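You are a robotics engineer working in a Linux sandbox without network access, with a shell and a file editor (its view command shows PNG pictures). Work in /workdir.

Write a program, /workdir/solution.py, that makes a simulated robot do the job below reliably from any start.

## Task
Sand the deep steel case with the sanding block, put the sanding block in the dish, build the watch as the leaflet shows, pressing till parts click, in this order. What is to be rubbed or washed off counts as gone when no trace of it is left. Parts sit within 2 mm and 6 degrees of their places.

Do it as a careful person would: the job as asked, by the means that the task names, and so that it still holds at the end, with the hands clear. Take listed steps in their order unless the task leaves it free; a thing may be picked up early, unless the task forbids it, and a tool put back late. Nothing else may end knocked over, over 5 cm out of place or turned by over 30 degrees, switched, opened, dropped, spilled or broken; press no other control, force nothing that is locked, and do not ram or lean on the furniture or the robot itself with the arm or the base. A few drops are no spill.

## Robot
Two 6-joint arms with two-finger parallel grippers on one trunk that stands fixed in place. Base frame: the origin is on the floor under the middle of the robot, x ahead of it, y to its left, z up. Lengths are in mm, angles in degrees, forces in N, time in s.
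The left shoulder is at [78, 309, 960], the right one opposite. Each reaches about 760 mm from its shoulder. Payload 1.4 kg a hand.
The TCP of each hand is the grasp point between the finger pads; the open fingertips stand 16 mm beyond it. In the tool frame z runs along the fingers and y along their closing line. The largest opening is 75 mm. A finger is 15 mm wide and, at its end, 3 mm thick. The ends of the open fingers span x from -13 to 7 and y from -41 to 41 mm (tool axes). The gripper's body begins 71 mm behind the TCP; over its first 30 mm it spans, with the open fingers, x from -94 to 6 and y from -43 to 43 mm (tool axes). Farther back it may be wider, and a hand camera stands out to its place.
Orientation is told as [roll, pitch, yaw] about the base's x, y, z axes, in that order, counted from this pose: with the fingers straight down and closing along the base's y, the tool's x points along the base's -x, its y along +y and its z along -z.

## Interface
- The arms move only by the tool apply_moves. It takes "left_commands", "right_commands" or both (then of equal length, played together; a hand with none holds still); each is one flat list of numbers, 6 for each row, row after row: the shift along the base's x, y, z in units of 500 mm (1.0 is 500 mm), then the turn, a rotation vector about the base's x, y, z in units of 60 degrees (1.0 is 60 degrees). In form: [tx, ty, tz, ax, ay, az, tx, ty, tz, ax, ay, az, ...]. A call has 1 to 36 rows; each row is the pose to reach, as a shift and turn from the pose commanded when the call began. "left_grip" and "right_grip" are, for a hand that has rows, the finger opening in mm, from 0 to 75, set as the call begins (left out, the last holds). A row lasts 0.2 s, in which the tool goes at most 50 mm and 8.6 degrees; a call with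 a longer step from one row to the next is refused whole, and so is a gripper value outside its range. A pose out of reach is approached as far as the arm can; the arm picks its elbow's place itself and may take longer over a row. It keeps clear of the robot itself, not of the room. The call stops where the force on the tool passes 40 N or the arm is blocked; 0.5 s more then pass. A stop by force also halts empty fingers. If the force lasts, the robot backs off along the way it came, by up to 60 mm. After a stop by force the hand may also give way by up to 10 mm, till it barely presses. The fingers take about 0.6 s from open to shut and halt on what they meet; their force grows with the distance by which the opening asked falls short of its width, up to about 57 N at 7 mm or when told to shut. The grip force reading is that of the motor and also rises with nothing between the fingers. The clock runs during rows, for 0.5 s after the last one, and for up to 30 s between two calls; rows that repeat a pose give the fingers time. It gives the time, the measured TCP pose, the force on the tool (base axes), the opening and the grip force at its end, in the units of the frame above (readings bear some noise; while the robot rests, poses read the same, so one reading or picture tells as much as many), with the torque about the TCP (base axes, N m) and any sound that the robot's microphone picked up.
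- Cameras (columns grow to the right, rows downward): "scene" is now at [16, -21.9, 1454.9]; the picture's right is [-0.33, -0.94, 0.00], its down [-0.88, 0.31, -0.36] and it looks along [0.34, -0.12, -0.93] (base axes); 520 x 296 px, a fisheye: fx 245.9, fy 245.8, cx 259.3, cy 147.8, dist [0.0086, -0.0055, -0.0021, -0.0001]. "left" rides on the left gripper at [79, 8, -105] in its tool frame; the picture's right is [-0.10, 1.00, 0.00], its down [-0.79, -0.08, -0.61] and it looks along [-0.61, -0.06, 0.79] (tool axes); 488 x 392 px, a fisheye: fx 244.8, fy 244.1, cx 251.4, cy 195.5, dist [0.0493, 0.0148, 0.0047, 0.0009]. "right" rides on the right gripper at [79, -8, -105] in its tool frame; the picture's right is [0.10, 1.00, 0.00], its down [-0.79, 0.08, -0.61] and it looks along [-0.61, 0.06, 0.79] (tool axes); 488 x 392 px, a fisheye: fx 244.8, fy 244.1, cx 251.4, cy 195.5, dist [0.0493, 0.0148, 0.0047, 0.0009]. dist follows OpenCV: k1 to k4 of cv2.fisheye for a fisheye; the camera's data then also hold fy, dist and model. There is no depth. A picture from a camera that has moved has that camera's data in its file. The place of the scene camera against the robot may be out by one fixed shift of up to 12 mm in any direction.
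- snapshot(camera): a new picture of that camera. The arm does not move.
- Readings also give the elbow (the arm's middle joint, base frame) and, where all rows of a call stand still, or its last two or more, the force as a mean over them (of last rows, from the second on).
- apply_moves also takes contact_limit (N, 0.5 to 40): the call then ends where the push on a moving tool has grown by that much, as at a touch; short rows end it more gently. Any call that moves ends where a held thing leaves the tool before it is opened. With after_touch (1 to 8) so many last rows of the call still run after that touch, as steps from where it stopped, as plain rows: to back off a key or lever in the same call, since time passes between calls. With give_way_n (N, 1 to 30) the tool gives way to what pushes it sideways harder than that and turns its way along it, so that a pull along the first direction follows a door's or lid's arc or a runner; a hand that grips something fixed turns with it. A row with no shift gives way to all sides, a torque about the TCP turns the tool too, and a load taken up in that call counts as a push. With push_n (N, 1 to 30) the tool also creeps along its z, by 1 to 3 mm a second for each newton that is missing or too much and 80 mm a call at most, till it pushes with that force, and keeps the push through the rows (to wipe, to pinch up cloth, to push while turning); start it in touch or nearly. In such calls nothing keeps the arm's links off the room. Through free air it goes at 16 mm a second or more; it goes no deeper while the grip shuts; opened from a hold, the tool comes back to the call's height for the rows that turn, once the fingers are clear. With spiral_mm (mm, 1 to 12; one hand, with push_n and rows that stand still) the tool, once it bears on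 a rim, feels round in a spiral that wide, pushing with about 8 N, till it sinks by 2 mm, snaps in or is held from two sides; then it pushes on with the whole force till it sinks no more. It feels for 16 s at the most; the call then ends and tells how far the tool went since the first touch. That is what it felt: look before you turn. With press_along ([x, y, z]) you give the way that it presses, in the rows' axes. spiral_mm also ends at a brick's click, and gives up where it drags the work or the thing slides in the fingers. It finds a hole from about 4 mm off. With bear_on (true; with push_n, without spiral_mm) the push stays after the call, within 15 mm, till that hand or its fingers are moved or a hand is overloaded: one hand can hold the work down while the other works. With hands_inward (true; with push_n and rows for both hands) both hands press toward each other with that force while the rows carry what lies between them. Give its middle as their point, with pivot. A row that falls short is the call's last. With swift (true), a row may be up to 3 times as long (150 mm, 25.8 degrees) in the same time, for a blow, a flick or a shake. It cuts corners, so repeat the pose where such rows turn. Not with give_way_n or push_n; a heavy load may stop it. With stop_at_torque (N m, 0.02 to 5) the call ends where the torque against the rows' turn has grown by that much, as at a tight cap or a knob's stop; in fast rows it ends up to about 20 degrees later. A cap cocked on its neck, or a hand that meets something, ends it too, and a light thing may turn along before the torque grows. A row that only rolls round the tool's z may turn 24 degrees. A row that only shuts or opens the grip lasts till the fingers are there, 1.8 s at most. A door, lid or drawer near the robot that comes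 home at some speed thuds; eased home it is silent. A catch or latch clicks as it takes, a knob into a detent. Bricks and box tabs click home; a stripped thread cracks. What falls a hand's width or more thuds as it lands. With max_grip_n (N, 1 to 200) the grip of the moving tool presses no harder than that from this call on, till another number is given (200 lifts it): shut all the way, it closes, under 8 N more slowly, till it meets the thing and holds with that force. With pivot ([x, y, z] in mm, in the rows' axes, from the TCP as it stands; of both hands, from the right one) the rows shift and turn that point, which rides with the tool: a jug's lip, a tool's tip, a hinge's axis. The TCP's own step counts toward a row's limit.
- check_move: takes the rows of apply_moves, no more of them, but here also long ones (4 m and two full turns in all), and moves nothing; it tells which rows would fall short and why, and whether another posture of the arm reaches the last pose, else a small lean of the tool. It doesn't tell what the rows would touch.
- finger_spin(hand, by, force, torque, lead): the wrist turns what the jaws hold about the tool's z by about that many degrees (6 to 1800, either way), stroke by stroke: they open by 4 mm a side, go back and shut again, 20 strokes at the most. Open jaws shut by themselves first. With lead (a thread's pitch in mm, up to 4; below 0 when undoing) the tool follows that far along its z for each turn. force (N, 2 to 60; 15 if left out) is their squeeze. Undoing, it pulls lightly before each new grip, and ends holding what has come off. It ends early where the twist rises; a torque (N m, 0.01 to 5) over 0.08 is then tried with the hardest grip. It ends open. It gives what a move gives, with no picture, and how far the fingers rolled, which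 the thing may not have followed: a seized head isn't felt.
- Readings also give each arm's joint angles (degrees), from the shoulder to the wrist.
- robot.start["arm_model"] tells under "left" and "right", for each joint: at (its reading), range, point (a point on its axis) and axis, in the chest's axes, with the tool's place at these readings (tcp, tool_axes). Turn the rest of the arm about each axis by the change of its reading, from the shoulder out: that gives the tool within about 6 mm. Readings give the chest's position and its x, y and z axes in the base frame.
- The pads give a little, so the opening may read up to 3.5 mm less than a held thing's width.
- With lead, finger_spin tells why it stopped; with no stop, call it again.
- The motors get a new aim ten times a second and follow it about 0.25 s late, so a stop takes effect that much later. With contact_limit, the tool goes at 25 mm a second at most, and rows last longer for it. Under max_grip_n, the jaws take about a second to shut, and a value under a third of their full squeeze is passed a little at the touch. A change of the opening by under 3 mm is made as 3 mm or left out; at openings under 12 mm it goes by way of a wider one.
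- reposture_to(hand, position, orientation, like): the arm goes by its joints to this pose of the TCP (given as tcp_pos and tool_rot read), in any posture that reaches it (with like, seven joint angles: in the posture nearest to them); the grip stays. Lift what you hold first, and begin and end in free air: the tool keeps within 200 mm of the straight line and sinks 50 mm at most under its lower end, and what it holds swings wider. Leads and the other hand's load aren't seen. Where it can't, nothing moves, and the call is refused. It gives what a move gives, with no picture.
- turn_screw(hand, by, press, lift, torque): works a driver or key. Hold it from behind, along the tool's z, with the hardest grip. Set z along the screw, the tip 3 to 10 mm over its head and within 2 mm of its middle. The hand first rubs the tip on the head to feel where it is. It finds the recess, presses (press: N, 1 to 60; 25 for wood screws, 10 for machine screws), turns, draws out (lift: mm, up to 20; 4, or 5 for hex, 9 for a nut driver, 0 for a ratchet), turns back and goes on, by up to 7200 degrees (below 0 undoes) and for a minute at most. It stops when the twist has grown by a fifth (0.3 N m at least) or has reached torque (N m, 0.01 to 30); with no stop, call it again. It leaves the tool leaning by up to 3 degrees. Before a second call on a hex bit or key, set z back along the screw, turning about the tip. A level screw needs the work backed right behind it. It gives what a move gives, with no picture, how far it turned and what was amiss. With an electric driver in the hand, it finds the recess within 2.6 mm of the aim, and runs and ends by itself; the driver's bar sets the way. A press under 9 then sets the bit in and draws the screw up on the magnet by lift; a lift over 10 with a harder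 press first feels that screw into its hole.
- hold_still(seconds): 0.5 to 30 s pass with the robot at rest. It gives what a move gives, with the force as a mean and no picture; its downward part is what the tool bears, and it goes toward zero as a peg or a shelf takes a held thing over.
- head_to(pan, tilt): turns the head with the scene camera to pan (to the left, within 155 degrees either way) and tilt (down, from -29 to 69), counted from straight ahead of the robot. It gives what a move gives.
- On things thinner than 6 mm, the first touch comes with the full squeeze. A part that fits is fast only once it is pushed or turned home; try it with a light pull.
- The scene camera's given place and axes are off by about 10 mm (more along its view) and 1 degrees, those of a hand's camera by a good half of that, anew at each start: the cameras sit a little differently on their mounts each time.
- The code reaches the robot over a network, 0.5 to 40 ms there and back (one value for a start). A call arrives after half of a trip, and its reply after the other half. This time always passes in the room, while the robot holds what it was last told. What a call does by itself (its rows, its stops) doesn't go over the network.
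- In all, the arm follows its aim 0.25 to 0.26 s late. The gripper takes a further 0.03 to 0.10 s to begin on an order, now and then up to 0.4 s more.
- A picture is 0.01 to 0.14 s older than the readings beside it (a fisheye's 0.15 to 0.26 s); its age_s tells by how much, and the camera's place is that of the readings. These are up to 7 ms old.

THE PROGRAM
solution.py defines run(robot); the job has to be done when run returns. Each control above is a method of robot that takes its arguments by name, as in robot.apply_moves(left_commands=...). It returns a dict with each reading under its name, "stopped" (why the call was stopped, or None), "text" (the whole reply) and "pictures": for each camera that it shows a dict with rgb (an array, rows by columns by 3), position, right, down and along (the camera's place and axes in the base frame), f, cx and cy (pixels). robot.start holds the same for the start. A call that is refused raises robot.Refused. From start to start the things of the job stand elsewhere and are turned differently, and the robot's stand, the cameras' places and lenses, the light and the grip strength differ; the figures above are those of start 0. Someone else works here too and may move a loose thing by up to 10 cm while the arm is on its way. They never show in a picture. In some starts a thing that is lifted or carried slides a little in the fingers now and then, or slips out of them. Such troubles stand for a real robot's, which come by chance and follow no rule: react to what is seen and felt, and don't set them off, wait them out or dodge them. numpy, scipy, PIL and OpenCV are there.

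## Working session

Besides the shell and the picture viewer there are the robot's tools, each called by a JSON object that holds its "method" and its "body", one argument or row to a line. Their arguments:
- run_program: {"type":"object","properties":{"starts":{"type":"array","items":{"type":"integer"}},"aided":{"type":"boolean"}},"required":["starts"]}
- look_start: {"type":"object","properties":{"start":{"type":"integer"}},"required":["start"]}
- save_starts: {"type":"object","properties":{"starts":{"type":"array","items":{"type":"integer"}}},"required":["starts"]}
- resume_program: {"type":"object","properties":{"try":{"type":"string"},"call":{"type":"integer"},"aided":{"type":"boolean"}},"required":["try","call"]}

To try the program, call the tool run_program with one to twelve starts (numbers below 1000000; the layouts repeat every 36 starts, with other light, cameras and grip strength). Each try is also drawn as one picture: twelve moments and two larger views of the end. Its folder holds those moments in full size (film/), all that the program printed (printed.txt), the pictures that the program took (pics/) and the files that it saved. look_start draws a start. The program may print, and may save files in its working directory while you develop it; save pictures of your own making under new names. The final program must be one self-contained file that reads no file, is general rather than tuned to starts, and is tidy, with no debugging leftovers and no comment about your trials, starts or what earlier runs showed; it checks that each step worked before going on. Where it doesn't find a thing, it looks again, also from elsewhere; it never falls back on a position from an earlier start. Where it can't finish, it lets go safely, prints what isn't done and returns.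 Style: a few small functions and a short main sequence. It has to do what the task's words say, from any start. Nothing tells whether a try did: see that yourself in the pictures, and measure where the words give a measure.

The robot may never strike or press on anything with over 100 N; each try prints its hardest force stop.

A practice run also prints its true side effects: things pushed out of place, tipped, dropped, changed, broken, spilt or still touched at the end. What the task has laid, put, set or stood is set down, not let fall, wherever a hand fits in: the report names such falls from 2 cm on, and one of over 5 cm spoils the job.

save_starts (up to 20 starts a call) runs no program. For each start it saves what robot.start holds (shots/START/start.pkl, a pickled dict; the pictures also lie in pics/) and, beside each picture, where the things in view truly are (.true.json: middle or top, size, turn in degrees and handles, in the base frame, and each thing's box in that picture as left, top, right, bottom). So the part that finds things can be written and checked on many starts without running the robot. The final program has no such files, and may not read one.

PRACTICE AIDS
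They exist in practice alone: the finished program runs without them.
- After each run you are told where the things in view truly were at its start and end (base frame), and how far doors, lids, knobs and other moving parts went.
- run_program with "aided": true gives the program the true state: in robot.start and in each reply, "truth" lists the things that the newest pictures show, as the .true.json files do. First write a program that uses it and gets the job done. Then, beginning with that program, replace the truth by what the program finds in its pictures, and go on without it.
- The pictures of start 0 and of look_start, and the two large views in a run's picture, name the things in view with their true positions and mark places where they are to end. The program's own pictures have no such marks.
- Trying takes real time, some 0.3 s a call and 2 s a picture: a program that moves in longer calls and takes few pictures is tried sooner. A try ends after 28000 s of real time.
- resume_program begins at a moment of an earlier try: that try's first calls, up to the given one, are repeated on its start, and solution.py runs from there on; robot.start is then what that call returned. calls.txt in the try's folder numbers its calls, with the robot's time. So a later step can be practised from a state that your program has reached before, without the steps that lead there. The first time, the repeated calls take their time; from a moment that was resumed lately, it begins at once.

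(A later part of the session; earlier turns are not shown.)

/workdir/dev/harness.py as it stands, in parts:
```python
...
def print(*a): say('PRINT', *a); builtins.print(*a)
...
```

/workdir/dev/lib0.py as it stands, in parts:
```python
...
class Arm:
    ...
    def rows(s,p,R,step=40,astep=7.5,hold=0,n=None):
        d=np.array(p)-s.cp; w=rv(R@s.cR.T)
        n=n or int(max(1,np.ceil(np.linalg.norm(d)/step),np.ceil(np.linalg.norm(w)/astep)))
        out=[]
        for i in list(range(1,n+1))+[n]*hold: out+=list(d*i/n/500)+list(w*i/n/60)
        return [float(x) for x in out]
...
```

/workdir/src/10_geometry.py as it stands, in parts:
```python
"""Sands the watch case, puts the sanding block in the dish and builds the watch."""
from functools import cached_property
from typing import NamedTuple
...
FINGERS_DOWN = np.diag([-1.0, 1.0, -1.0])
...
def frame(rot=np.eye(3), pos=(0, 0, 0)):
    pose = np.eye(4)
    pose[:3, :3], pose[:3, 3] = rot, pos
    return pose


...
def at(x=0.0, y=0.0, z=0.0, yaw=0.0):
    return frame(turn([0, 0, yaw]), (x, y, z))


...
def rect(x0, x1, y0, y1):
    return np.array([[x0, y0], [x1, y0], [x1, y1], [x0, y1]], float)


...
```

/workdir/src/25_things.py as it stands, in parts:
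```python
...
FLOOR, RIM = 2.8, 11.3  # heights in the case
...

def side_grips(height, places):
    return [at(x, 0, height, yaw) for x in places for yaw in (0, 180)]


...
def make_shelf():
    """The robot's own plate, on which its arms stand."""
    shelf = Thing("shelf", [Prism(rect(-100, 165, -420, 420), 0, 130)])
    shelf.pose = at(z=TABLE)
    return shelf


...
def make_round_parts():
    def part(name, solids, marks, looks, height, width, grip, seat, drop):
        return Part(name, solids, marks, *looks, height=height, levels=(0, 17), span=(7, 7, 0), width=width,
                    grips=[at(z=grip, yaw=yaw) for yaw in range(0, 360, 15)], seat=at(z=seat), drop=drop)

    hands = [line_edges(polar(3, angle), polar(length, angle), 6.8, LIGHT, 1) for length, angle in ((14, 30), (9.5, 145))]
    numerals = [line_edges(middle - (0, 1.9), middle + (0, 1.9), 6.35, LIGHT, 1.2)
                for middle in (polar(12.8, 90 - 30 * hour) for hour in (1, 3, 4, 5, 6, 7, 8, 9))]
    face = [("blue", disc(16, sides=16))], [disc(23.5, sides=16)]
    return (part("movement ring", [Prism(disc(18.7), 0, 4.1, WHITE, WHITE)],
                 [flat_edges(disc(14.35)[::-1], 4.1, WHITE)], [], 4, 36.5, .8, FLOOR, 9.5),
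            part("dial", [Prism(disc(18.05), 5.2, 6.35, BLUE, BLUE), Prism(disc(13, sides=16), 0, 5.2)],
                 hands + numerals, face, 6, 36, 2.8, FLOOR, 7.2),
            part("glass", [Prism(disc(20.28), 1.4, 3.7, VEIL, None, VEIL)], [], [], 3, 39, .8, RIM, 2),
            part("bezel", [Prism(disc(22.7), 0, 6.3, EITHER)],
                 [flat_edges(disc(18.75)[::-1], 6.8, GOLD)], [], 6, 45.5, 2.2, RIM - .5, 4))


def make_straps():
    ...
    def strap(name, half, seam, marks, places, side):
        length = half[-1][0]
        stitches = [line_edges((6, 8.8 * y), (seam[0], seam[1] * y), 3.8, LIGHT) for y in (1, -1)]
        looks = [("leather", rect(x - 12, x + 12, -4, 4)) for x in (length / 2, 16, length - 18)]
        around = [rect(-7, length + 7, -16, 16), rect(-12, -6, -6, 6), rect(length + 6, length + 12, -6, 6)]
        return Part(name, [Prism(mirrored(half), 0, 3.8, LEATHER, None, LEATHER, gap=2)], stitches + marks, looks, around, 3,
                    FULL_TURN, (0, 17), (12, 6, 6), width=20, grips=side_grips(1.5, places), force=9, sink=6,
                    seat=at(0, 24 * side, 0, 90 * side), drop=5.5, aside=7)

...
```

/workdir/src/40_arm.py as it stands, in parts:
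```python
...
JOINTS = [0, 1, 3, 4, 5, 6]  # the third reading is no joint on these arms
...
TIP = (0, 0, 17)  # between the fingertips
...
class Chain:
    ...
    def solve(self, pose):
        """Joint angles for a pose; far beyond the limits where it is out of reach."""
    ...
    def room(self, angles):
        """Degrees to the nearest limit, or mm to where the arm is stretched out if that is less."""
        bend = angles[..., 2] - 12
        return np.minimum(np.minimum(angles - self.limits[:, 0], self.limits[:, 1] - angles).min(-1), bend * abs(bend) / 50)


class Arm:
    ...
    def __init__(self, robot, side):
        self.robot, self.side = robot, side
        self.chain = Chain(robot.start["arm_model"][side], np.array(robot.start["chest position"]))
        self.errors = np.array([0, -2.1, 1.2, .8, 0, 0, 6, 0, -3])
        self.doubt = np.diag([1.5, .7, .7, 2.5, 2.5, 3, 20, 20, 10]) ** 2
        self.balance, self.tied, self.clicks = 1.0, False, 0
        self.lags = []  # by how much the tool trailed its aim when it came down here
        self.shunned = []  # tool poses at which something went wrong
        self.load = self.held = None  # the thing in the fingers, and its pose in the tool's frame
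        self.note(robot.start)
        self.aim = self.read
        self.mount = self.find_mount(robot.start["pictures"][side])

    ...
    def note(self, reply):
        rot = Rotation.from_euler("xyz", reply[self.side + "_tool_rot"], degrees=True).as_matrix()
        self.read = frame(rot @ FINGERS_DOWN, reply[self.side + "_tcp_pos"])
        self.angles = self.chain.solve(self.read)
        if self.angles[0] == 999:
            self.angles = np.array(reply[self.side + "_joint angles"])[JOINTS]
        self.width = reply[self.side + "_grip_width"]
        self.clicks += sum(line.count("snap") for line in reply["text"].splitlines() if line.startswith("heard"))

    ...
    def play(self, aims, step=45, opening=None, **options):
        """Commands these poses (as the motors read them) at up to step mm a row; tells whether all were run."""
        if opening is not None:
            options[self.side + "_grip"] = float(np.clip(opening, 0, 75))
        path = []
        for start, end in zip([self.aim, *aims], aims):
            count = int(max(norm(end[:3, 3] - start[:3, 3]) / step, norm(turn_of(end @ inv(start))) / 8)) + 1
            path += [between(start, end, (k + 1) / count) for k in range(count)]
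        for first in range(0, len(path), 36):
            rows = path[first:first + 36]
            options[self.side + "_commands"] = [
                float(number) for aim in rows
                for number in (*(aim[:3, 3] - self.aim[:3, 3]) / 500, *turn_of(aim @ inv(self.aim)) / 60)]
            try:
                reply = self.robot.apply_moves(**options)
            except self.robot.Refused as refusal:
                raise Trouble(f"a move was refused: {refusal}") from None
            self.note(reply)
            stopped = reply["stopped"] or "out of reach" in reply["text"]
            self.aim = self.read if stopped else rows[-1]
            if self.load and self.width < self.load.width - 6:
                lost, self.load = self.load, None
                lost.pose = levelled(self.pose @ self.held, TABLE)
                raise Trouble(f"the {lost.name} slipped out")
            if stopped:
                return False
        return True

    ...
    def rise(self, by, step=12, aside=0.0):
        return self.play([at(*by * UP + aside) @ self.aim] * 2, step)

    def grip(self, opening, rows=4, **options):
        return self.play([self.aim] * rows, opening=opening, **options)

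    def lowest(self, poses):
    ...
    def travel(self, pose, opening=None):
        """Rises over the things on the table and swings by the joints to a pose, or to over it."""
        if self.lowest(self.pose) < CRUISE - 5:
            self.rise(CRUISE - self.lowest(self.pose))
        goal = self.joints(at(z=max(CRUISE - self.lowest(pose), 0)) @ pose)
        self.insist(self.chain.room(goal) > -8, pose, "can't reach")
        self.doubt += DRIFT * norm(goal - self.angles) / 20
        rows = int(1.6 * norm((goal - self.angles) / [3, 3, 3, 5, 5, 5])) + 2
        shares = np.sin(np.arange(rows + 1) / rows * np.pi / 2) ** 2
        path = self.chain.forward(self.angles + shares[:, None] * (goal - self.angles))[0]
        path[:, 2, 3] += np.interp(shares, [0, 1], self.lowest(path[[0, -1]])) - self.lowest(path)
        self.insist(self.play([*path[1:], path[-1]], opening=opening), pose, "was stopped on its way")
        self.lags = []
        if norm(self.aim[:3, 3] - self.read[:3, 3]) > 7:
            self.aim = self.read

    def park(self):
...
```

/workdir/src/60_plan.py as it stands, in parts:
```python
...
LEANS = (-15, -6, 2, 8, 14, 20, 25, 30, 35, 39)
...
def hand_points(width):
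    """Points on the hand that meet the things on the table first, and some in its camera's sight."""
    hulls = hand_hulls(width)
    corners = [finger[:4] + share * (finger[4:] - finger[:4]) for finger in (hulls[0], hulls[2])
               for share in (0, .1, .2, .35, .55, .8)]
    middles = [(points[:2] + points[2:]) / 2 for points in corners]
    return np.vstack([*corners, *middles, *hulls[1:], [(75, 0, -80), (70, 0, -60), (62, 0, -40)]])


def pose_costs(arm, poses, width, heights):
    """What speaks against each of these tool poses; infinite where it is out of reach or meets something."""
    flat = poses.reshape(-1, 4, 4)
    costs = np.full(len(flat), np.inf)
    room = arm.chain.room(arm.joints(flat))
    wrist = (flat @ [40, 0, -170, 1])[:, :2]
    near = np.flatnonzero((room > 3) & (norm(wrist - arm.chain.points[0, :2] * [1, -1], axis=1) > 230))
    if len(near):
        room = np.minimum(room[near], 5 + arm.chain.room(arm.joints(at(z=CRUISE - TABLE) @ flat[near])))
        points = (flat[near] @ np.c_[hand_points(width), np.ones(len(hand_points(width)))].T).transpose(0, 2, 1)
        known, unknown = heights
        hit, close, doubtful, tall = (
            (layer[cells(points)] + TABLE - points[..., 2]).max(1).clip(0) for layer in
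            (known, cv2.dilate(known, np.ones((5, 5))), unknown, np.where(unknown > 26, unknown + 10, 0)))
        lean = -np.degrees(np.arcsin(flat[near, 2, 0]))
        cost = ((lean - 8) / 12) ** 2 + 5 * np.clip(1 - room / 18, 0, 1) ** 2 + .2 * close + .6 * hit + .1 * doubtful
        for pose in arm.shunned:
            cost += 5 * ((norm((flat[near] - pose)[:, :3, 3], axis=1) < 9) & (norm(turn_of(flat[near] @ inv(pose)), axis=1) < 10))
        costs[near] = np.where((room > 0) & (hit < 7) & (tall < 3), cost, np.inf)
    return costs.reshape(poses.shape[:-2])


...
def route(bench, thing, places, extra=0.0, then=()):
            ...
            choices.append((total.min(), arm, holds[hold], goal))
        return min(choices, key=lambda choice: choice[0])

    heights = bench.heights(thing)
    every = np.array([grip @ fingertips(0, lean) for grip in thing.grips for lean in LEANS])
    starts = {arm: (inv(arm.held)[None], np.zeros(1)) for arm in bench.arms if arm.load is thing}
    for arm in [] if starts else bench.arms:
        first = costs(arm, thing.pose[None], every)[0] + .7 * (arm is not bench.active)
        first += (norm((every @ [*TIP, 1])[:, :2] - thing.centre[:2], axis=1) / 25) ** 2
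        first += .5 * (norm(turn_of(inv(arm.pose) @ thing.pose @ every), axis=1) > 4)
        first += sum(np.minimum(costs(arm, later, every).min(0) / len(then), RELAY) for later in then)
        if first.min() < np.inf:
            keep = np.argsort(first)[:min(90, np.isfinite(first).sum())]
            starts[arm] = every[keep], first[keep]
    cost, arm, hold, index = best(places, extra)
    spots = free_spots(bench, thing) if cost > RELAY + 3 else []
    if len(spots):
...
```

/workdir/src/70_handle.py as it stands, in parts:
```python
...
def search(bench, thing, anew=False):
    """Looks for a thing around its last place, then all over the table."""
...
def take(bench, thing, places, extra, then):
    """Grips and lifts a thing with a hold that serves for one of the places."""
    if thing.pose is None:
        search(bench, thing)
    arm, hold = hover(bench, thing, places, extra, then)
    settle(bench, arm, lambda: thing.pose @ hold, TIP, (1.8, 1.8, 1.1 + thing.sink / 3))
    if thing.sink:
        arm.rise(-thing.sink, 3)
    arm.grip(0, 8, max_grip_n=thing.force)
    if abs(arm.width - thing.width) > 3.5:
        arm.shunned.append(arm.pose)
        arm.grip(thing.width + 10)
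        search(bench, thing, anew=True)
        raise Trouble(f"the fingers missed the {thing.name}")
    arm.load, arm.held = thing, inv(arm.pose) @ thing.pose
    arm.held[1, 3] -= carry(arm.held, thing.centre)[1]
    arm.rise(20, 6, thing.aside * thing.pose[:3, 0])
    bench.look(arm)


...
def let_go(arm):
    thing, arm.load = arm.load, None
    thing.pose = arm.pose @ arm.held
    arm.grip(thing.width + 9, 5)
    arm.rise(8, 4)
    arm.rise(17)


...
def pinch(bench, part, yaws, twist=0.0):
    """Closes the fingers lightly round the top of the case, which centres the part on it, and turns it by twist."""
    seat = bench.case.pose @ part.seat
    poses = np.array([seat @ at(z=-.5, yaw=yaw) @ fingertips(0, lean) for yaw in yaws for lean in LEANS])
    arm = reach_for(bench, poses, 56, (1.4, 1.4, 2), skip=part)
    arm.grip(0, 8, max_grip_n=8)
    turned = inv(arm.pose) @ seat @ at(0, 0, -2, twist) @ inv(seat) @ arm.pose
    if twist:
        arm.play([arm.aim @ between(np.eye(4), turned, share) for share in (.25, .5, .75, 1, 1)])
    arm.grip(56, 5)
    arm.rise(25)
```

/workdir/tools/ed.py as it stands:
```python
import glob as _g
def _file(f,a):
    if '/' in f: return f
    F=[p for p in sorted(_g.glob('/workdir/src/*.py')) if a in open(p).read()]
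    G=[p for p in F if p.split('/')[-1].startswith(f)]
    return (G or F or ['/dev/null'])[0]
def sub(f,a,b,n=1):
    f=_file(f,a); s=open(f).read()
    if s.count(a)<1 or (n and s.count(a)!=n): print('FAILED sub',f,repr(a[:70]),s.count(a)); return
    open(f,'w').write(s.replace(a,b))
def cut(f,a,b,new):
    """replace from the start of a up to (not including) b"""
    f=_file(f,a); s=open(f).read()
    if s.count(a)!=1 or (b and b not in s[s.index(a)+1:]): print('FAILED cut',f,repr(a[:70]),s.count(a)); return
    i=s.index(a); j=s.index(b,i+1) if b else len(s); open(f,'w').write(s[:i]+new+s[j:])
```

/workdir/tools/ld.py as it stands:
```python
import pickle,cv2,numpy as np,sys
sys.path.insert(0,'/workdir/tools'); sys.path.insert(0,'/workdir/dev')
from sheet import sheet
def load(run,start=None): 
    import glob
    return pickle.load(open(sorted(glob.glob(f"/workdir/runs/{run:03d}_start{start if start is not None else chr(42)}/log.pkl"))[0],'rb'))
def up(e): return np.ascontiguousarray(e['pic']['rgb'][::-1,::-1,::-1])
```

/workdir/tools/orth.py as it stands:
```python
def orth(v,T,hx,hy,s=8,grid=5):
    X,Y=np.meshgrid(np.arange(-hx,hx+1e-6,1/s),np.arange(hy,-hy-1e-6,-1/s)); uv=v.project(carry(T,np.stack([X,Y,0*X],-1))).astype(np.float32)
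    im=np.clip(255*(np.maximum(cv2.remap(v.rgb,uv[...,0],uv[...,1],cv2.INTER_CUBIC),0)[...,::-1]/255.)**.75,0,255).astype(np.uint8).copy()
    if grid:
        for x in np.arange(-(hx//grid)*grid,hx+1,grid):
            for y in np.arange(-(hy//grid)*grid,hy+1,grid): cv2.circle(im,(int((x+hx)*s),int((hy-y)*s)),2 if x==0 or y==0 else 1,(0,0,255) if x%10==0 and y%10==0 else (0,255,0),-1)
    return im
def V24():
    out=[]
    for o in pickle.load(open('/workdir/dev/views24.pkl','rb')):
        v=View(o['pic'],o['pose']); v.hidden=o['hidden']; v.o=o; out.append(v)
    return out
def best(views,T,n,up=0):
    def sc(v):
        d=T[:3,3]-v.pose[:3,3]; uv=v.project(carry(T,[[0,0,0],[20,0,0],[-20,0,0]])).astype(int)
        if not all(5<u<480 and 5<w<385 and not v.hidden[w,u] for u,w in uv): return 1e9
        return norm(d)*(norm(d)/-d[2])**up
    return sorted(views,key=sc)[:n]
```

```bash
cd /workdir && cp -r src /tmp/src_042 && python3 - <<'P'
exec(open('tools/ed.py').read())
# arm: sync + grip
sub('40','''        self.balance, self.tied, self.clicks = 1.0, False, 0
''','''        self.balance, self.tied, self.clicks = 1.0, False, 0
        self.adrift = False  # after a stop it is not known just what pose is commanded
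''')
sub('40','''        rot = Rotation.from_euler("xyz", reply[self.side + "_tool_rot"], degrees=True).as_matrix()
        self.read = frame(rot @ FINGERS_DOWN, reply[self.side + "_tcp_pos"])
        self.angles = self.chain.solve(self.read)
        if self.angles[0] == 999:
            self.angles = np.array(reply[self.side + "_joint angles"])[JOINTS]
''','''        self.readings = place, rot, angles = [list(map(float, reply[f"{self.side}_{name}"]))
                                              for name in ("tcp_pos", "tool_rot", "joint angles")]
        self.read = frame(Rotation.from_euler("xyz", rot, degrees=True).as_matrix() @ FINGERS_DOWN, place)
        self.angles = self.chain.solve(self.read)
        if self.angles[0] == 999:
            self.angles = np.array(angles)[JOINTS]
''')
sub('40','''            self.aim = self.read if stopped else rows[-1]
''','''            self.aim = self.read if stopped else rows[-1]
            self.adrift |= bool(stopped)
''')
sub('40','''    def grip(self, opening, rows=4, **options):
        return self.play([self.aim] * rows, opening=opening, **options)
''','''    def grip(self, opening, sink=0.0, **options):
        """Moving fingers shake the arm loose, so it is told to stay where it is, or to sink by so much."""
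        aim = at(z=-sink) @ self.read
        if sink:
            self.play([aim] * 2, 3)
        self.play([aim] * 2, opening=opening, **options)

    def regain(self):
        """Makes the pose that is read the commanded one."""
        place, rot, angles = self.readings
        with suppress(self.robot.Refused):
            self.robot.reposture_to(hand=self.side, position=place, orientation=rot, like=angles)
            self.adrift = False
        self.aim = self.read
''')
sub('40','''        if norm(self.aim[:3, 3] - self.read[:3, 3]) > 7:
            self.aim = self.read
''','''        if (self.adrift or norm(self.aim[:3, 3] - self.read[:3, 3]) > 7) and self.chain.room(self.angles) > 3:
            self.regain()
''')
sub('10','from functools','from contextlib import suppress\nfrom functools')
sub('70','''    if thing.sink:
        arm.rise(-thing.sink, 3)
    arm.grip(0, 8, max_grip_n=thing.force)
''','''    arm.grip(0, thing.sink, max_grip_n=thing.force)
''')
sub('70','arm.grip(thing.width + 9, 5)','arm.grip(thing.width + 9)')
sub('70','arm.grip(0, 8, max_grip_n=8)','arm.grip(0, max_grip_n=8)')
sub('70','arm.grip(56, 5)','arm.grip(56)')
sub('70','tries=7','tries=9')
# grips and drops
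sub('25','[], 4, 36.5, .8, FLOOR, 9.5)','[], 4, 36.5, .2, FLOOR, 10)')
sub('25','face, 6, 36, 2.8, FLOOR, 7.2)','face, 6, 36, 2, FLOOR, 8.2)')
sub('25','[], [], 3, 39, .8, RIM, 2)','[], [], 3, 39, .3, RIM, 3.5)')
sub('25','[], 6, 45.5, 2.2, RIM - .5, 4)','[], 6, 45.5, 1.5, RIM - .5, 5)')
sub('25','''def side_grips(height, places):
    return [at(x, 0, height, yaw) for x in places for yaw in (0, 180)]''','''def side_grips(height, places, offsets=(0,)):
    return [at(x, y, height, yaw) for x in places for y in offsets for yaw in (0, 180)]''')
sub('25','side_grips(1.5, places)','side_grips(1.5, places, (0, -2.3, 2.3))')
sub('25','rect(-100, 165, -420, 420)','rect(-100, 170, -420, 420)')
sub('60','[(75, 0, -80), (70, 0, -60), (62, 0, -40)]])','[(75, 0, -80), (70, 0, -60), (62, 0, -40), (0, 62, -65), (0, -62, -65)]])')
sub('60','np.where(unknown > 26, unknown + 10, 0)','np.where(unknown > 26, unknown + 10, -99)')
sub('60','first += (norm((every @ [*TIP, 1])[:, :2] - thing.centre[:2], axis=1) / 25) ** 2','first += norm(((every @ [*TIP, 1])[:, :2] - thing.centre[:2]) / thing.leeway, axis=1) ** 2')
P
grep -n "leeway" src/*.py
```

```text
src/60_plan.py:87:        first += norm(((every @ [*TIP, 1])[:, :2] - thing.centre[:2]) / thing.leeway, axis=1) ** 2
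```

```bash
cd /workdir && python3 - <<'P'
exec(open('tools/ed.py').read())
sub('60','''        first += norm(((every @ [*TIP, 1])[:, :2] - thing.centre[:2]) / thing.leeway, axis=1) ** 2
''','''        first += np.repeat([norm((grip[:2, 3] - thing.centre[:2]) / (25, 3)) ** 2 for grip in thing.grips], len(LEANS))
''')
P
grep -h -B1 "   case (" runs/04[12]_*/log.txt | grep -v '^--' | paste - - | sed 's/  */ /g' | python3 -c "
import sys,re
for l in sys.stdin:
    m=re.search(r'^ ?(\S+) look #\d+ (\w+) \((\S+) (\S+) (\S+) y(\S+) t(\S+)\).*case \(\S+ \S+ \S+ y(\S+) .* y(\S+) t\d+\] E\[\S+ \S+ \S+ (\S+)d',l)
    if m: print(f'{m[2][0]} y{float(m[6]):.0f} t{float(m[7]):.0f} z{float(m[5]):.0f} true{float(m[9])+90:.0f} e{m[10]}',end=' | ')
"; sed -n '/^def turned_to_lugs/,/^def /p;/^def turned_to_twelve/,/^def /p' src/3*.py
```

```text
l y-75 t20 z99 true-2 e-0.5 | l y-75 t20 z98 true-5 e0.5 | r y90 t8 z78 true-6 e-3.5 | r y-75 t8 z77 true-6 e4.0 | r y90 t8 z76 true-5 e-5.5 | r y89 t8 z75 true4 e-4.5 | r y105 t8 z77 true1 e-5.0 | r y104 t8 z79 true7 e-0.5 | r y104 t8 z80 true7 e0.0 | r y90 t8 z78 true4 e-5.5 | r y90 t9 z78 true-2 e-3.0 | r y90 t8 z78 true-2 e-2.0 | r y-75 t8 z73 true-3 e1.0 | r y89 t8 z63 true8 e-1.5 | r y90 t8 z77 true1 e-4.5 | r y90 t8 z77 true5 e-1.0 | r y90 t8 z78 true1 e0.5 | l y-75 t25 z108 true0 e0.5 | l y-75 t25 z111 true-5 e2.5 | l y-105 t8 z76 true0 e1.0 | l y-105 t8 z75 true-1 e2.5 | l y-105 t8 z78 true-1 e2.0 | l y-106 t8 z80 true-1 e2.0 | r y-60 t14 z88 true-1 e1.0 | r y-60 t14 z89 true-1 e1.0 | r y-60 t14 z89 true-1 e0.5 | r y-60 t14 z91 true-1 e1.0 | r y90 t7 z77 true-1 e-0.5 | r y105 t8 z76 true0 e0.0 | r y-75 t8 z76 true0 e0.5 | r y105 t6 z64 true0 e-0.5 | r y75 t25 z108 true0 e0.0 | r y-89 t9 z42 true-2 e-1.5 | r y-90 t6 z59 true2 e-1.5 | r y75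 t25 z113 true1 e0.5 | l y-104 t8 z75 true-2 e-0.5 | l y-104 t8 z75 true-2 e1.5 | l y75 t8 z78 true-2 e-1.0 | l y75 t8 z74 true0 e-1.0 | r y89 t8 z78 true0 e0.0 | r y90 t8 z80 true0 e0.0 | r y89 t8 z78 true0 e-0.5 | r y89 t8 z78 true0 e0.0 | r y90 t8 z80 true2 e-0.5 | r y90 t8 z79 true1 e-2.0 | r y90 t8 z76 true-3 e-0.5 | def turned_to_twelve(view, pose):
    """The dial's pose with y toward twelve o'clock, from its hands at ten past ten and its ring of numerals."""
    def brightness(marks):
        radius, angle, z = np.transpose(marks)
        angles = np.radians(yaws[:, None] + angle)
        pixels = view.project(carry(pose, np.dstack([radius * np.cos(angles), radius * np.sin(angles), z + 0 * angles])))
        shown = view.shows(pixels)
        return (view.sample(pixels)[..., 0] * shown).sum(1) / np.maximum(shown.sum(1), 1)

    yaws = np.arange(0, 360, .5)
    hands = brightness([(radius, angle, 6.8) for radius in range(3, 10) for angle in (30, 145)])
    numerals = brightness([(radius, angle, 6.35) for radius in (11.7, 12.7, 13.7) for angle in range(0, 360, 30)])
    return pose @ at(yaw=yaws[np.argmax(gaussian_filter1d(hands + 3 * numerals, 4, mode="wrap"))])


def turned_to_lugs(view, case, pose):
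def turned_to_lugs(view, case, pose):
    """The case's pose turned to where its lugs show best; this needs a view along them."""
    def contrast(yaw):
        outside, inside = (view.sample(view.project(carry(pose @ at(yaw=yaw), lugs[:, :3] + side * lugs[:, 12:15]))[None])[0]
                           for side in (.6, -.6))
        change = ((inside - outside) * LUG).sum(1)
        return (change / np.sqrt(abs(change) + 4)).sum()

    lugs = view.visible_edges(case, pose, ())[0]
    lugs = lugs[norm(lugs[:, :2], axis=1) > 23] * np.r_[np.ones(14), 0, np.ones(3)]
    if len(lugs) < 10:
        return pose
    yaws = np.arange(-12, 12.1, .5)
    return pose @ at(yaw=yaws[np.argmax(gaussian_filter1d([contrast(yaw) for yaw in yaws], 2))])
```

```bash
cd /workdir && cat tools/new.py; cat src/30*
```

```text
import sys,glob; sys.path.insert(0,'/workdir/tools')
from ld import *
for _f in sorted(glob.glob('/workdir/src/*.py')): exec(compile(open(_f).read(),_f,'exec'))
np.set_printoptions(linewidth=200,suppress=True)
def r1(x): return np.round(x,1)
def r2(x): return np.round(x,2)
exec(open('/workdir/tools/orth.py').read())
def table_gain(rgb):
    c=rgb[:200].reshape(-1,3).astype(float); c=c[c.sum(1)>150]; b=(c[:,2]-c[:,0])/c.sum(1); return TABLE_COLOUR/np.median(c[b>np.percentile(b,75)],0)
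def V24():
    out=[]; G={}
    O=pickle.load(open('/workdir/dev/views24.pkl','rb'))
    for o in O: G.setdefault((o['start'],o['side']),[]).append(table_gain(o['pic']['rgb']))
    for o in O:
        v=View(o['pic'],o['pose'],np.median(G[o['start'],o['side']],0)); v.hidden|=o['hidden']; v.o=o; out.append(v)
    return out
def mark(v,thing,pose,others=(),reach=2):
    e,_=v.visible_edges(thing,pose,others)
    if len(e)==0: return
    p,n,s=v.trace(e,pose,reach); q=v.project(carry(pose,e[:,:3])); v.marks=getattr(v,'marks',[])+[(q,(abs(((q-p)*n).sum(1))<.8)&(s>3))]
def draw(v,scale=3,crop=None,at=None,size=60):
    im=cv2.resize(np.clip(255*(v.rgb[...,::-1]/255.)**.75,0,255).astype(np.uint8),None,fx=scale,fy=scale,interpolation=cv2.INTER_CUBIC)
    for q,good in getattr(v,'marks',[]):
        for a,g in zip(q,good): cv2.circle(im,tuple(np.round((a+.5)*scale-.5).astype(int)),1 if scale>2.4 else 0,(0,255,0) if g else (0,0,255),-1)
    if at is not None:
        c=v.project(at[:3,3]); im=cv2.getRectSubPix(im,(int(2*size*scale),int(1.6*size*scale)),tuple(float(a) for a in np.round((c+.5)*scale-.5)))
    im=im[::-1,::-1]
    if crop: im=im[int(crop[1]*scale):int(crop[3]*scale),int(crop[0]*scale):int(crop[2]*scale)]
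    return im.copy()
def tune(views,build,p0,sig={},free=None,rounds=(3,2,2),dflt=1.5):
    """fit shape parameters; each view has .T (thing pose), optional .others; free = per-view spread of the pose"""
    keys=list(p0); x0=np.array([p0[k] for k in keys],float); x=x0.copy(); S=np.array([sig.get(k,dflt) for k in keys]); D=lambda x:dict(zip(keys,x))
    for v in views: v.d=np.zeros(6)
    P=lambda v,d:v.T@frame(turn(d[3:]),d[:3]); F=np.array(free if free else [1e-3]*6,float)**-2
    for reach in rounds:
        t=build(D(x)); ts=[build(D(x+1e-4*e)) for e in np.eye(len(x))]; dP=np.array([(u.edges[:,:3]-t.edges[:,:3])/1e-4 for u in ts])
        t.edges=np.c_[t.edges]; index={tuple(r):i for i,r in enumerate(t.edges)}; xb=x.copy(); obs=[]
        for v in views:
            e,_=v.visible_edges(t,P(v,v.d),getattr(v,'others',()))
            obs.append((np.array([index[tuple(r)] for r in e]),*v.trace(e,P(v,v.d),reach)) if len(e)>5 else None)
        for it in range(4):
            H=np.diag(S**-2.); g=(x-x0)/S**2; back=[]; R=[]; W=[]
            for v,o in zip(views,obs):
                if o is None: back.append(None); continue
                idx,uv,n,st=o; X=t.edges[idx,:3]+np.tensordot(x-xb,dP[:,idx],1); res=lambda X,d:((v.project(carry(P(v,d),X))-uv)*n).sum(1); r=res(X,v.d)
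                Jp=np.array([(res(X+.01*d[idx],v.d)-r)/.01 for d in dP]).T; Jc=np.array([(res(X,v.d+1e-3*e)-r)/1e-3 for e in np.eye(6)]).T
                w=np.clip(st/8,0,1)**2/(1+(4*r/reach)**2)**2*4/reach**2
                A=Jc.T@(w[:,None]*Jc)+np.diag(F); B=Jc.T@(w[:,None]*Jp); a=Jc.T@(w*r)+F*v.d; Ai=inv(A)
                H+=Jp.T@(w[:,None]*Jp)-B.T@Ai@B; g+=Jp.T@(w*r)-B.T@Ai@a; back.append((Ai,B,a)); R+=list(abs(r)); W+=list((abs(r)<.8)&(st>3))
            dx=-np.linalg.solve(H,g); x+=dx
            for v,b in zip(views,back):
                if b: v.d=v.d-b[0]@(b[2]+b[1]@dx)
    print(t.name,len(views),'med',r2(np.median(R)),'q',r2(np.mean(W)),' '.join(f'{k}={a:.2f}({b:.2f})' for k,a,b in zip(keys,x,np.sqrt(np.diag(inv(H))))))
    t=build(D(x))
    for v in views: v.marks=[]; v.fitted=P(v,v.d); mark(v,t,v.fitted,getattr(v,'others',()))
    return D(x)
NAMES={'holder':'deep steel case','case':'deep steel case','parts board':'watch parts board','dial':'dial movement','glass':'domed watch glass','bezel':'fluted bezel'}
def true_pose(name,T):
    t=T.get(NAMES.get(name,name))
    if t is None or 'centre' not in t: return None
    x,y,z=t['centre']; yaw=t.get('yaw',0); foot=t['foot_top_z'][0]
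    if name=='holder': return at(x-2.2,y,740,0)
    if name=='case': return at(x,y,761.7,yaw+90)@at(-2.2)
    if name=='tail strap': return at(x,y,z-1.8,yaw)@at(-56.7)
    if name=='buckle strap': return at(x,y,z-2,yaw+180)@at(-42.7)
    if name=='dial': return at(x,y,foot,yaw+90)
    return at(x,y,foot,yaw)
def merged(L):
    T={}
    for e in L: T.update(e['truth'])
    return T
def view_of(e,pose=None,balance=None):
    v=View(e['pic'],e['pose'] if pose is None else pose,e['balance'] if balance is None else balance,e.get('angles')); v.e=e
    for hull in hand_hulls(e['width'])[:-1]: v.hide(carry(v.pose@inv(e['mount']),hull))
    return v

_START0=pickle.load(open('/workdir/shots/0/start.pkl','rb'))
def fake_arm(side,mount):
    f=Arm.find_mount; Arm.find_mount=lambda s,p:mount
    a=Arm(type('R',(),{'start':_START0}),side); Arm.find_mount=f; return a

def all_things():
    T=[make_holder(),make_case(),*make_trays(),make_block(),*make_round_parts(),*make_straps()]
    return {t.name:t for t in T}
THINGS=all_things()
def last_fit(e,name,best=True):
    F=[f for f in e['fits'] if f[0]==name]; f=max(F,key=lambda f:f[3]) if best else F[-1]; return f
def shot(run,start,i,name,scale=4,size=55,marks=True,pose=None,_C={}):
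    if (run,start) not in _C: _C[run,start]=load(run,start)
    e=_C[run,start][i]; f=last_fit(e,name) if pose is None else (name,pose,pose,0,e['pose']); v=view_of(e,f[4])
    if marks:
        oth=[]
        for n,p in e['things'].items():
            if p is not None and n not in (name,'shelf'): t=all_things()[n]; t.pose=p; oth.append(t)
        mark(v,THINGS[name],f[2],oth)
    im=draw(v,scale,at=f[2]@at(*THINGS[name].corners.mean(0)),size=size); cv2.putText(im,f'{start}#{i} q{f[3]:.2f}',(3,14),0,.5,(0,0,255),1); return im

def fake_bench(holder):
    A=Arm; globals()['Arm']=lambda r,s:type('A',(),{'load':None,'side':s})()
    b=Bench(None); globals()['Arm']=A
    b.holder.pose=holder; b.case.pose=holder@at(z=CASE_FOOT); return b
MID = {'glass': 2.6, 'movement ring': 2.25, 'dial': 3.6, 'bezel': 3.5, 'sanding block': 11, 'dish': 7.2, 'parts board': 9.5, 'strap rest': 8.5}
def true_holder(L):
    c=next(e['truth']['deep steel case'] for e in L if 'deep steel case' in e['truth'])['centre']
    return np.array([round((c[0]-22)/50)*50+19.8, round(c[1]/50)*50, 740])
def err(name,pose,truth,H,H0):
    t=truth.get(NAMES.get(name,name))
    if t is None or 'centre' not in t or pose is None: return None
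    mid=carry(pose,{'tail strap':(56.7,0,1.8),'buckle strap':(42.7,0,2),'case':(2.2,0,5.9)}.get(name,(0,0,MID.get(name,0))))
    dy=wrap(yaw_of(pose)-t.get('yaw',0)-{'dial':90,'case':90,'buckle strap':180}.get(name,0))
    if name not in ('dial','tail strap','buckle strap'): dy=(dy+90)%180-90
    if name in ('glass','bezel','movement ring'): dy=0
    return np.r_[mid-H[:3,3]-(t['centre']-H0),dy]

# ------------------------------------------------------------------ pictures

TABLE_COLOUR = np.array([130.0, 152.0, 182.0])  # pictures are balanced so that the table looks like this
# Each material's log(red / green), log(blue / green) and log(green), and how much these vary
MATERIALS = {"table": ((-.13, .16, 5.0), (.04, .05, .35)), "yellow": ((.02, -.7, 5.3), (.08, .2, .4)),
             "dark": ((-.03, .05, 4.4), (.04, .07, .3)), "wood": ((.14, -.19, 4.85), (.045, .055, .6)),
             "leather": ((.165, -.03, 4.3), (.05, .045, .35)), "white": ((-.03, .03, 5.45), (.04, .05, .2)),
             "blue": ((-.3, .45, 4.4), (.11, .13, .35)), "grey": ((.02, -.07, 5.0), (.04, .05, .15))}


def colour_balance(view):
    """The gain that gives the table, the bluest of the large things in view, its colour."""
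    colours = view.picture["rgb"][view.hidden == 0] + 1.0
    colours = colours[colours.sum(1) > 200]
    blueness = (colours[:, 2] - colours[:, 0]) / colours.sum(1)
    return TABLE_COLOUR / np.median(colours[blueness > np.percentile(blueness, 85)], 0)


def camera_pose(picture):
    left, _, right = np.linalg.svd(np.array([picture["right"], picture["down"], picture["along"]]).T)
    return frame(left @ right, picture["position"])


class Fit(NamedTuple):
    quality: float  # the share of the thing's edges that show at this pose
    pose: np.ndarray
    certainty: np.ndarray = None  # the inverse of the pose's covariance


def best_of(fits):
    return max(fits, key=lambda fit: fit.quality, default=Fit(0.0, None))


class View:
    """A fisheye picture with the camera's pose in the room."""

    def __init__(self, picture, pose, balance=1.0, angles=None):
        self.picture, self.pose, self.balance, self.angles = picture, pose, balance, angles
        self.things = []  # those that were seen in it
        self.hidden = (cv2.blur(picture["rgb"].max(2), (5, 5)) < 4).astype(np.uint8)
        self.hidden = cv2.dilate(self.hidden, np.ones((9, 9)))

    @cached_property
    def rgb(self):
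        return (self.picture["rgb"] * self.balance).astype(np.float32)

    @cached_property
    def materials(self):
        """For each material, how likely each pixel is of it."""
        red, green, blue = np.log(cv2.GaussianBlur(self.rgb, (0, 0), .6) + 8).transpose(2, 0, 1)
        colour = np.dstack([red - green, blue - green, green])
        likeness = np.array([(1 + (((colour - mean) / spread) ** 2).sum(2) / 4) ** -3
                             for mean, spread in MATERIALS.values()], np.float32)
        return dict(zip(MATERIALS, likeness / (likeness.sum(0) + .004)))

    def project(self, points):
        lens, local = self.picture, carry(inv(self.pose), points)
        radius = np.hypot(local[..., 0], local[..., 1]) + 1e-12
        angle = np.arctan2(radius, local[..., 2])
        scale = angle * np.polyval([*lens["dist"][::-1], 1], angle ** 2) / radius
        return local[..., :2] * scale[..., None] * [lens["f"], lens["fy"]] + [lens["cx"], lens["cy"]]

    def hide(self, corners):
        hull = cv2.convexHull(np.round(self.project(corners)).astype(np.int32))
        cv2.fillConvexPoly(self.hidden, hull, 1)
        cv2.polylines(self.hidden, [hull], True, 1, 4)

    def shows(self, pixels):
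        column, row = np.moveaxis(np.round(pixels).astype(int), -1, 0)
        rows, columns = self.hidden.shape
        inside = (column > 3) & (column < columns - 4) & (row > 3) & (row < rows - 4)
        return inside & (self.hidden[row * inside, column * inside] == 0)

    def sharpness(self, points):
        """How many pixels a square millimetre of a level face covers there."""
        sight = self.pose[:3, 3] - points
        return self.shows(self.project(points)) * self.picture["f"] ** 2 * sight[..., 2] / norm(sight, axis=-1) ** 3

    def sample(self, pixels, image=None):
        return cv2.remap(self.rgb if image is None else image, pixels.astype(np.float32), None, cv2.INTER_CUBIC,
                         borderMode=cv2.BORDER_REPLICATE)

    def visible_edges(self, thing, pose, others):
        """The thing's edge samples that the camera can see, and how many it could see at best."""
        eye = carry(inv(pose), self.pose[:3, 3])
        sight = thing.edges[:, :3] - eye
        edges = thing.edges[(thing.edges[:, 6:9] * sight).sum(1) * (thing.edges[:, 9:12] * sight).sum(1) < 0]
        for solid in thing.solids:
            edges = edges[~solid.hides(edges[:, :3], eye, -.4)]
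        possible = len(edges)
        edges = edges[self.shows(self.project(carry(pose, edges[:, :3])))]
        for other in others:
            back = inv(other.pose)
            for solid in other.solids:
                edges = edges[~solid.hides(carry(back @ pose, edges[:, :3]), carry(back, self.pose[:3, 3]), -.3)]
        return edges, possible

    def contrasts(self, edges, pose, reach):
        """Each edge sample's pixel and normal, and how strongly the edge shows at steps along that normal."""
        points = carry(pose, edges[:, :3])
        pixels = self.project(points)
        along, out = (self.project(points + .1 * edges[:, k:k + 3] @ pose[:3, :3].T) - pixels for k in (3, 12))
        along /= norm(along, axis=1)[:, None] + 1e-12
        normal = along[:, ::-1] * [1, -1]
        normal *= np.sign((out * normal).sum(1))[:, None]
        steps = np.arange(-reach - 2.5, reach + 2.6, .5)
        line = pixels[:, None] + steps[:, None] * normal[:, None]
        profile = np.mean([self.sample(line + side * along[:, None]) for side in (-1.3, 0, 1.3)], 0)
        colour, blur = edges[:, None, 15:], 1.0
        if colour.max() > 2:
            hue, light = colour - colour.mean(2, keepdims=True), profile.mean(2, keepdims=True)
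            hue = hue - profile + light
            colour, blur = 2 * hue / (norm(hue, axis=2, keepdims=True) + 10) + np.interp(light, [55, 100], [.8, 0]), 2.0
        change = -2 * gaussian_filter1d(profile, blur, axis=1, order=1, mode="nearest")
        return pixels, normal, steps, np.where(colour.any(2), (change * colour).sum(2), norm(change, axis=2) / 1.7)

    def trace(self, edges, pose, reach):
        """Looks for each edge sample within so many pixels: gives its place, normal and strength."""
        pixels, normal, steps, score = self.contrasts(edges, pose, reach)
        peaks = np.maximum(score, 0) * (score >= np.roll(score, 1, 1)) * (score > np.roll(score, -1, 1))
        best = 4 + np.argmax((np.sqrt(peaks) * np.exp(-.5 * (steps / reach) ** 2))[:, 4:-4], 1)
        rows = np.arange(len(best))
        before, peak, after = (score[rows, best + k] for k in (-1, 0, 1))
        fine = np.clip(.5 * (before - after) / np.minimum(before - 2 * peak + after, -1e-6), -1, 1)
        return pixels + (steps[best] + .5 * fine)[:, None] * normal, normal, peaks[rows, best]

    def vote(self, thing, guess, others):
        """Shifts and turns a guess in its own plane to where most edges show."""
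        edges, _ = self.visible_edges(thing, guess, others)
        if len(edges) < 6:
            return guess
        pixels, normal, steps, score = self.contrasts(edges, guess, 2 * thing.span[0] + 2)
        centred = guess @ at(*thing.centre)
        rates = [((self.project(carry(centred @ at(*unit), edges[:, :3] - thing.centre)) - pixels) * normal).sum(1)
                 for unit in np.eye(4)[[0, 1, 3]]]
        moves = np.stack(np.meshgrid(*(np.arange(-most, most + .1, .5) for most in thing.span)), -1).reshape(-1, 3)
        index = np.clip(2 * (moves @ rates - steps[0]) + .5, 0, len(steps) - 1).astype(int)
        support = np.tanh(score.clip(0) / 8)[np.arange(len(edges)), index].sum(1)
        x, y, yaw = moves[np.argmax(support * (1 - .06 * ((moves / np.maximum(thing.span, 1)) ** 2).sum(1)))]
        return centred @ at(x, y, 0, yaw) @ at(*-thing.centre)

    def fit(self, thing, guess, spread, reaches=(5, 3, 2, 2), others=()):
        """Fits the thing's edges; spread is the doubt of the guess (shifts, then turns, in its axes)."""
        state, doubt = np.zeros(6), np.array(spread, float) ** -2

        def pose(values):
            return guess @ frame(turn(values[3:]), values[:3])

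        def misses(values):
            return ((self.project(carry(pose(values), edges[:, :3])) - pixels) * normal).sum(1)

        for reach in reaches:
            edges, possible = self.visible_edges(thing, pose(state), others)
            if len(edges) < 6:
                return Fit(0.0, guess, np.diag(doubt))
            pixels, normal, strength = self.trace(edges, pose(state), reach)
            for _ in range(4):
                miss = misses(state)
                slope = np.array([misses(state + 1e-3 * unit) - miss for unit in np.eye(6)]) * 1e3
                weight = np.clip(strength / 8, 0, 1) ** 2 / (1 + (4 * miss / reach) ** 2) ** 2 * 4 / reach ** 2
                certainty = slope * weight @ slope.T + np.diag(doubt)
                state -= np.linalg.solve(certainty, slope @ (weight * miss) + doubt * state)
        found = (abs(misses(state)) < .8) & (strength > 3)
        return Fit(found.sum() / max(len(found), .35 * possible), pose(state), certainty)
```

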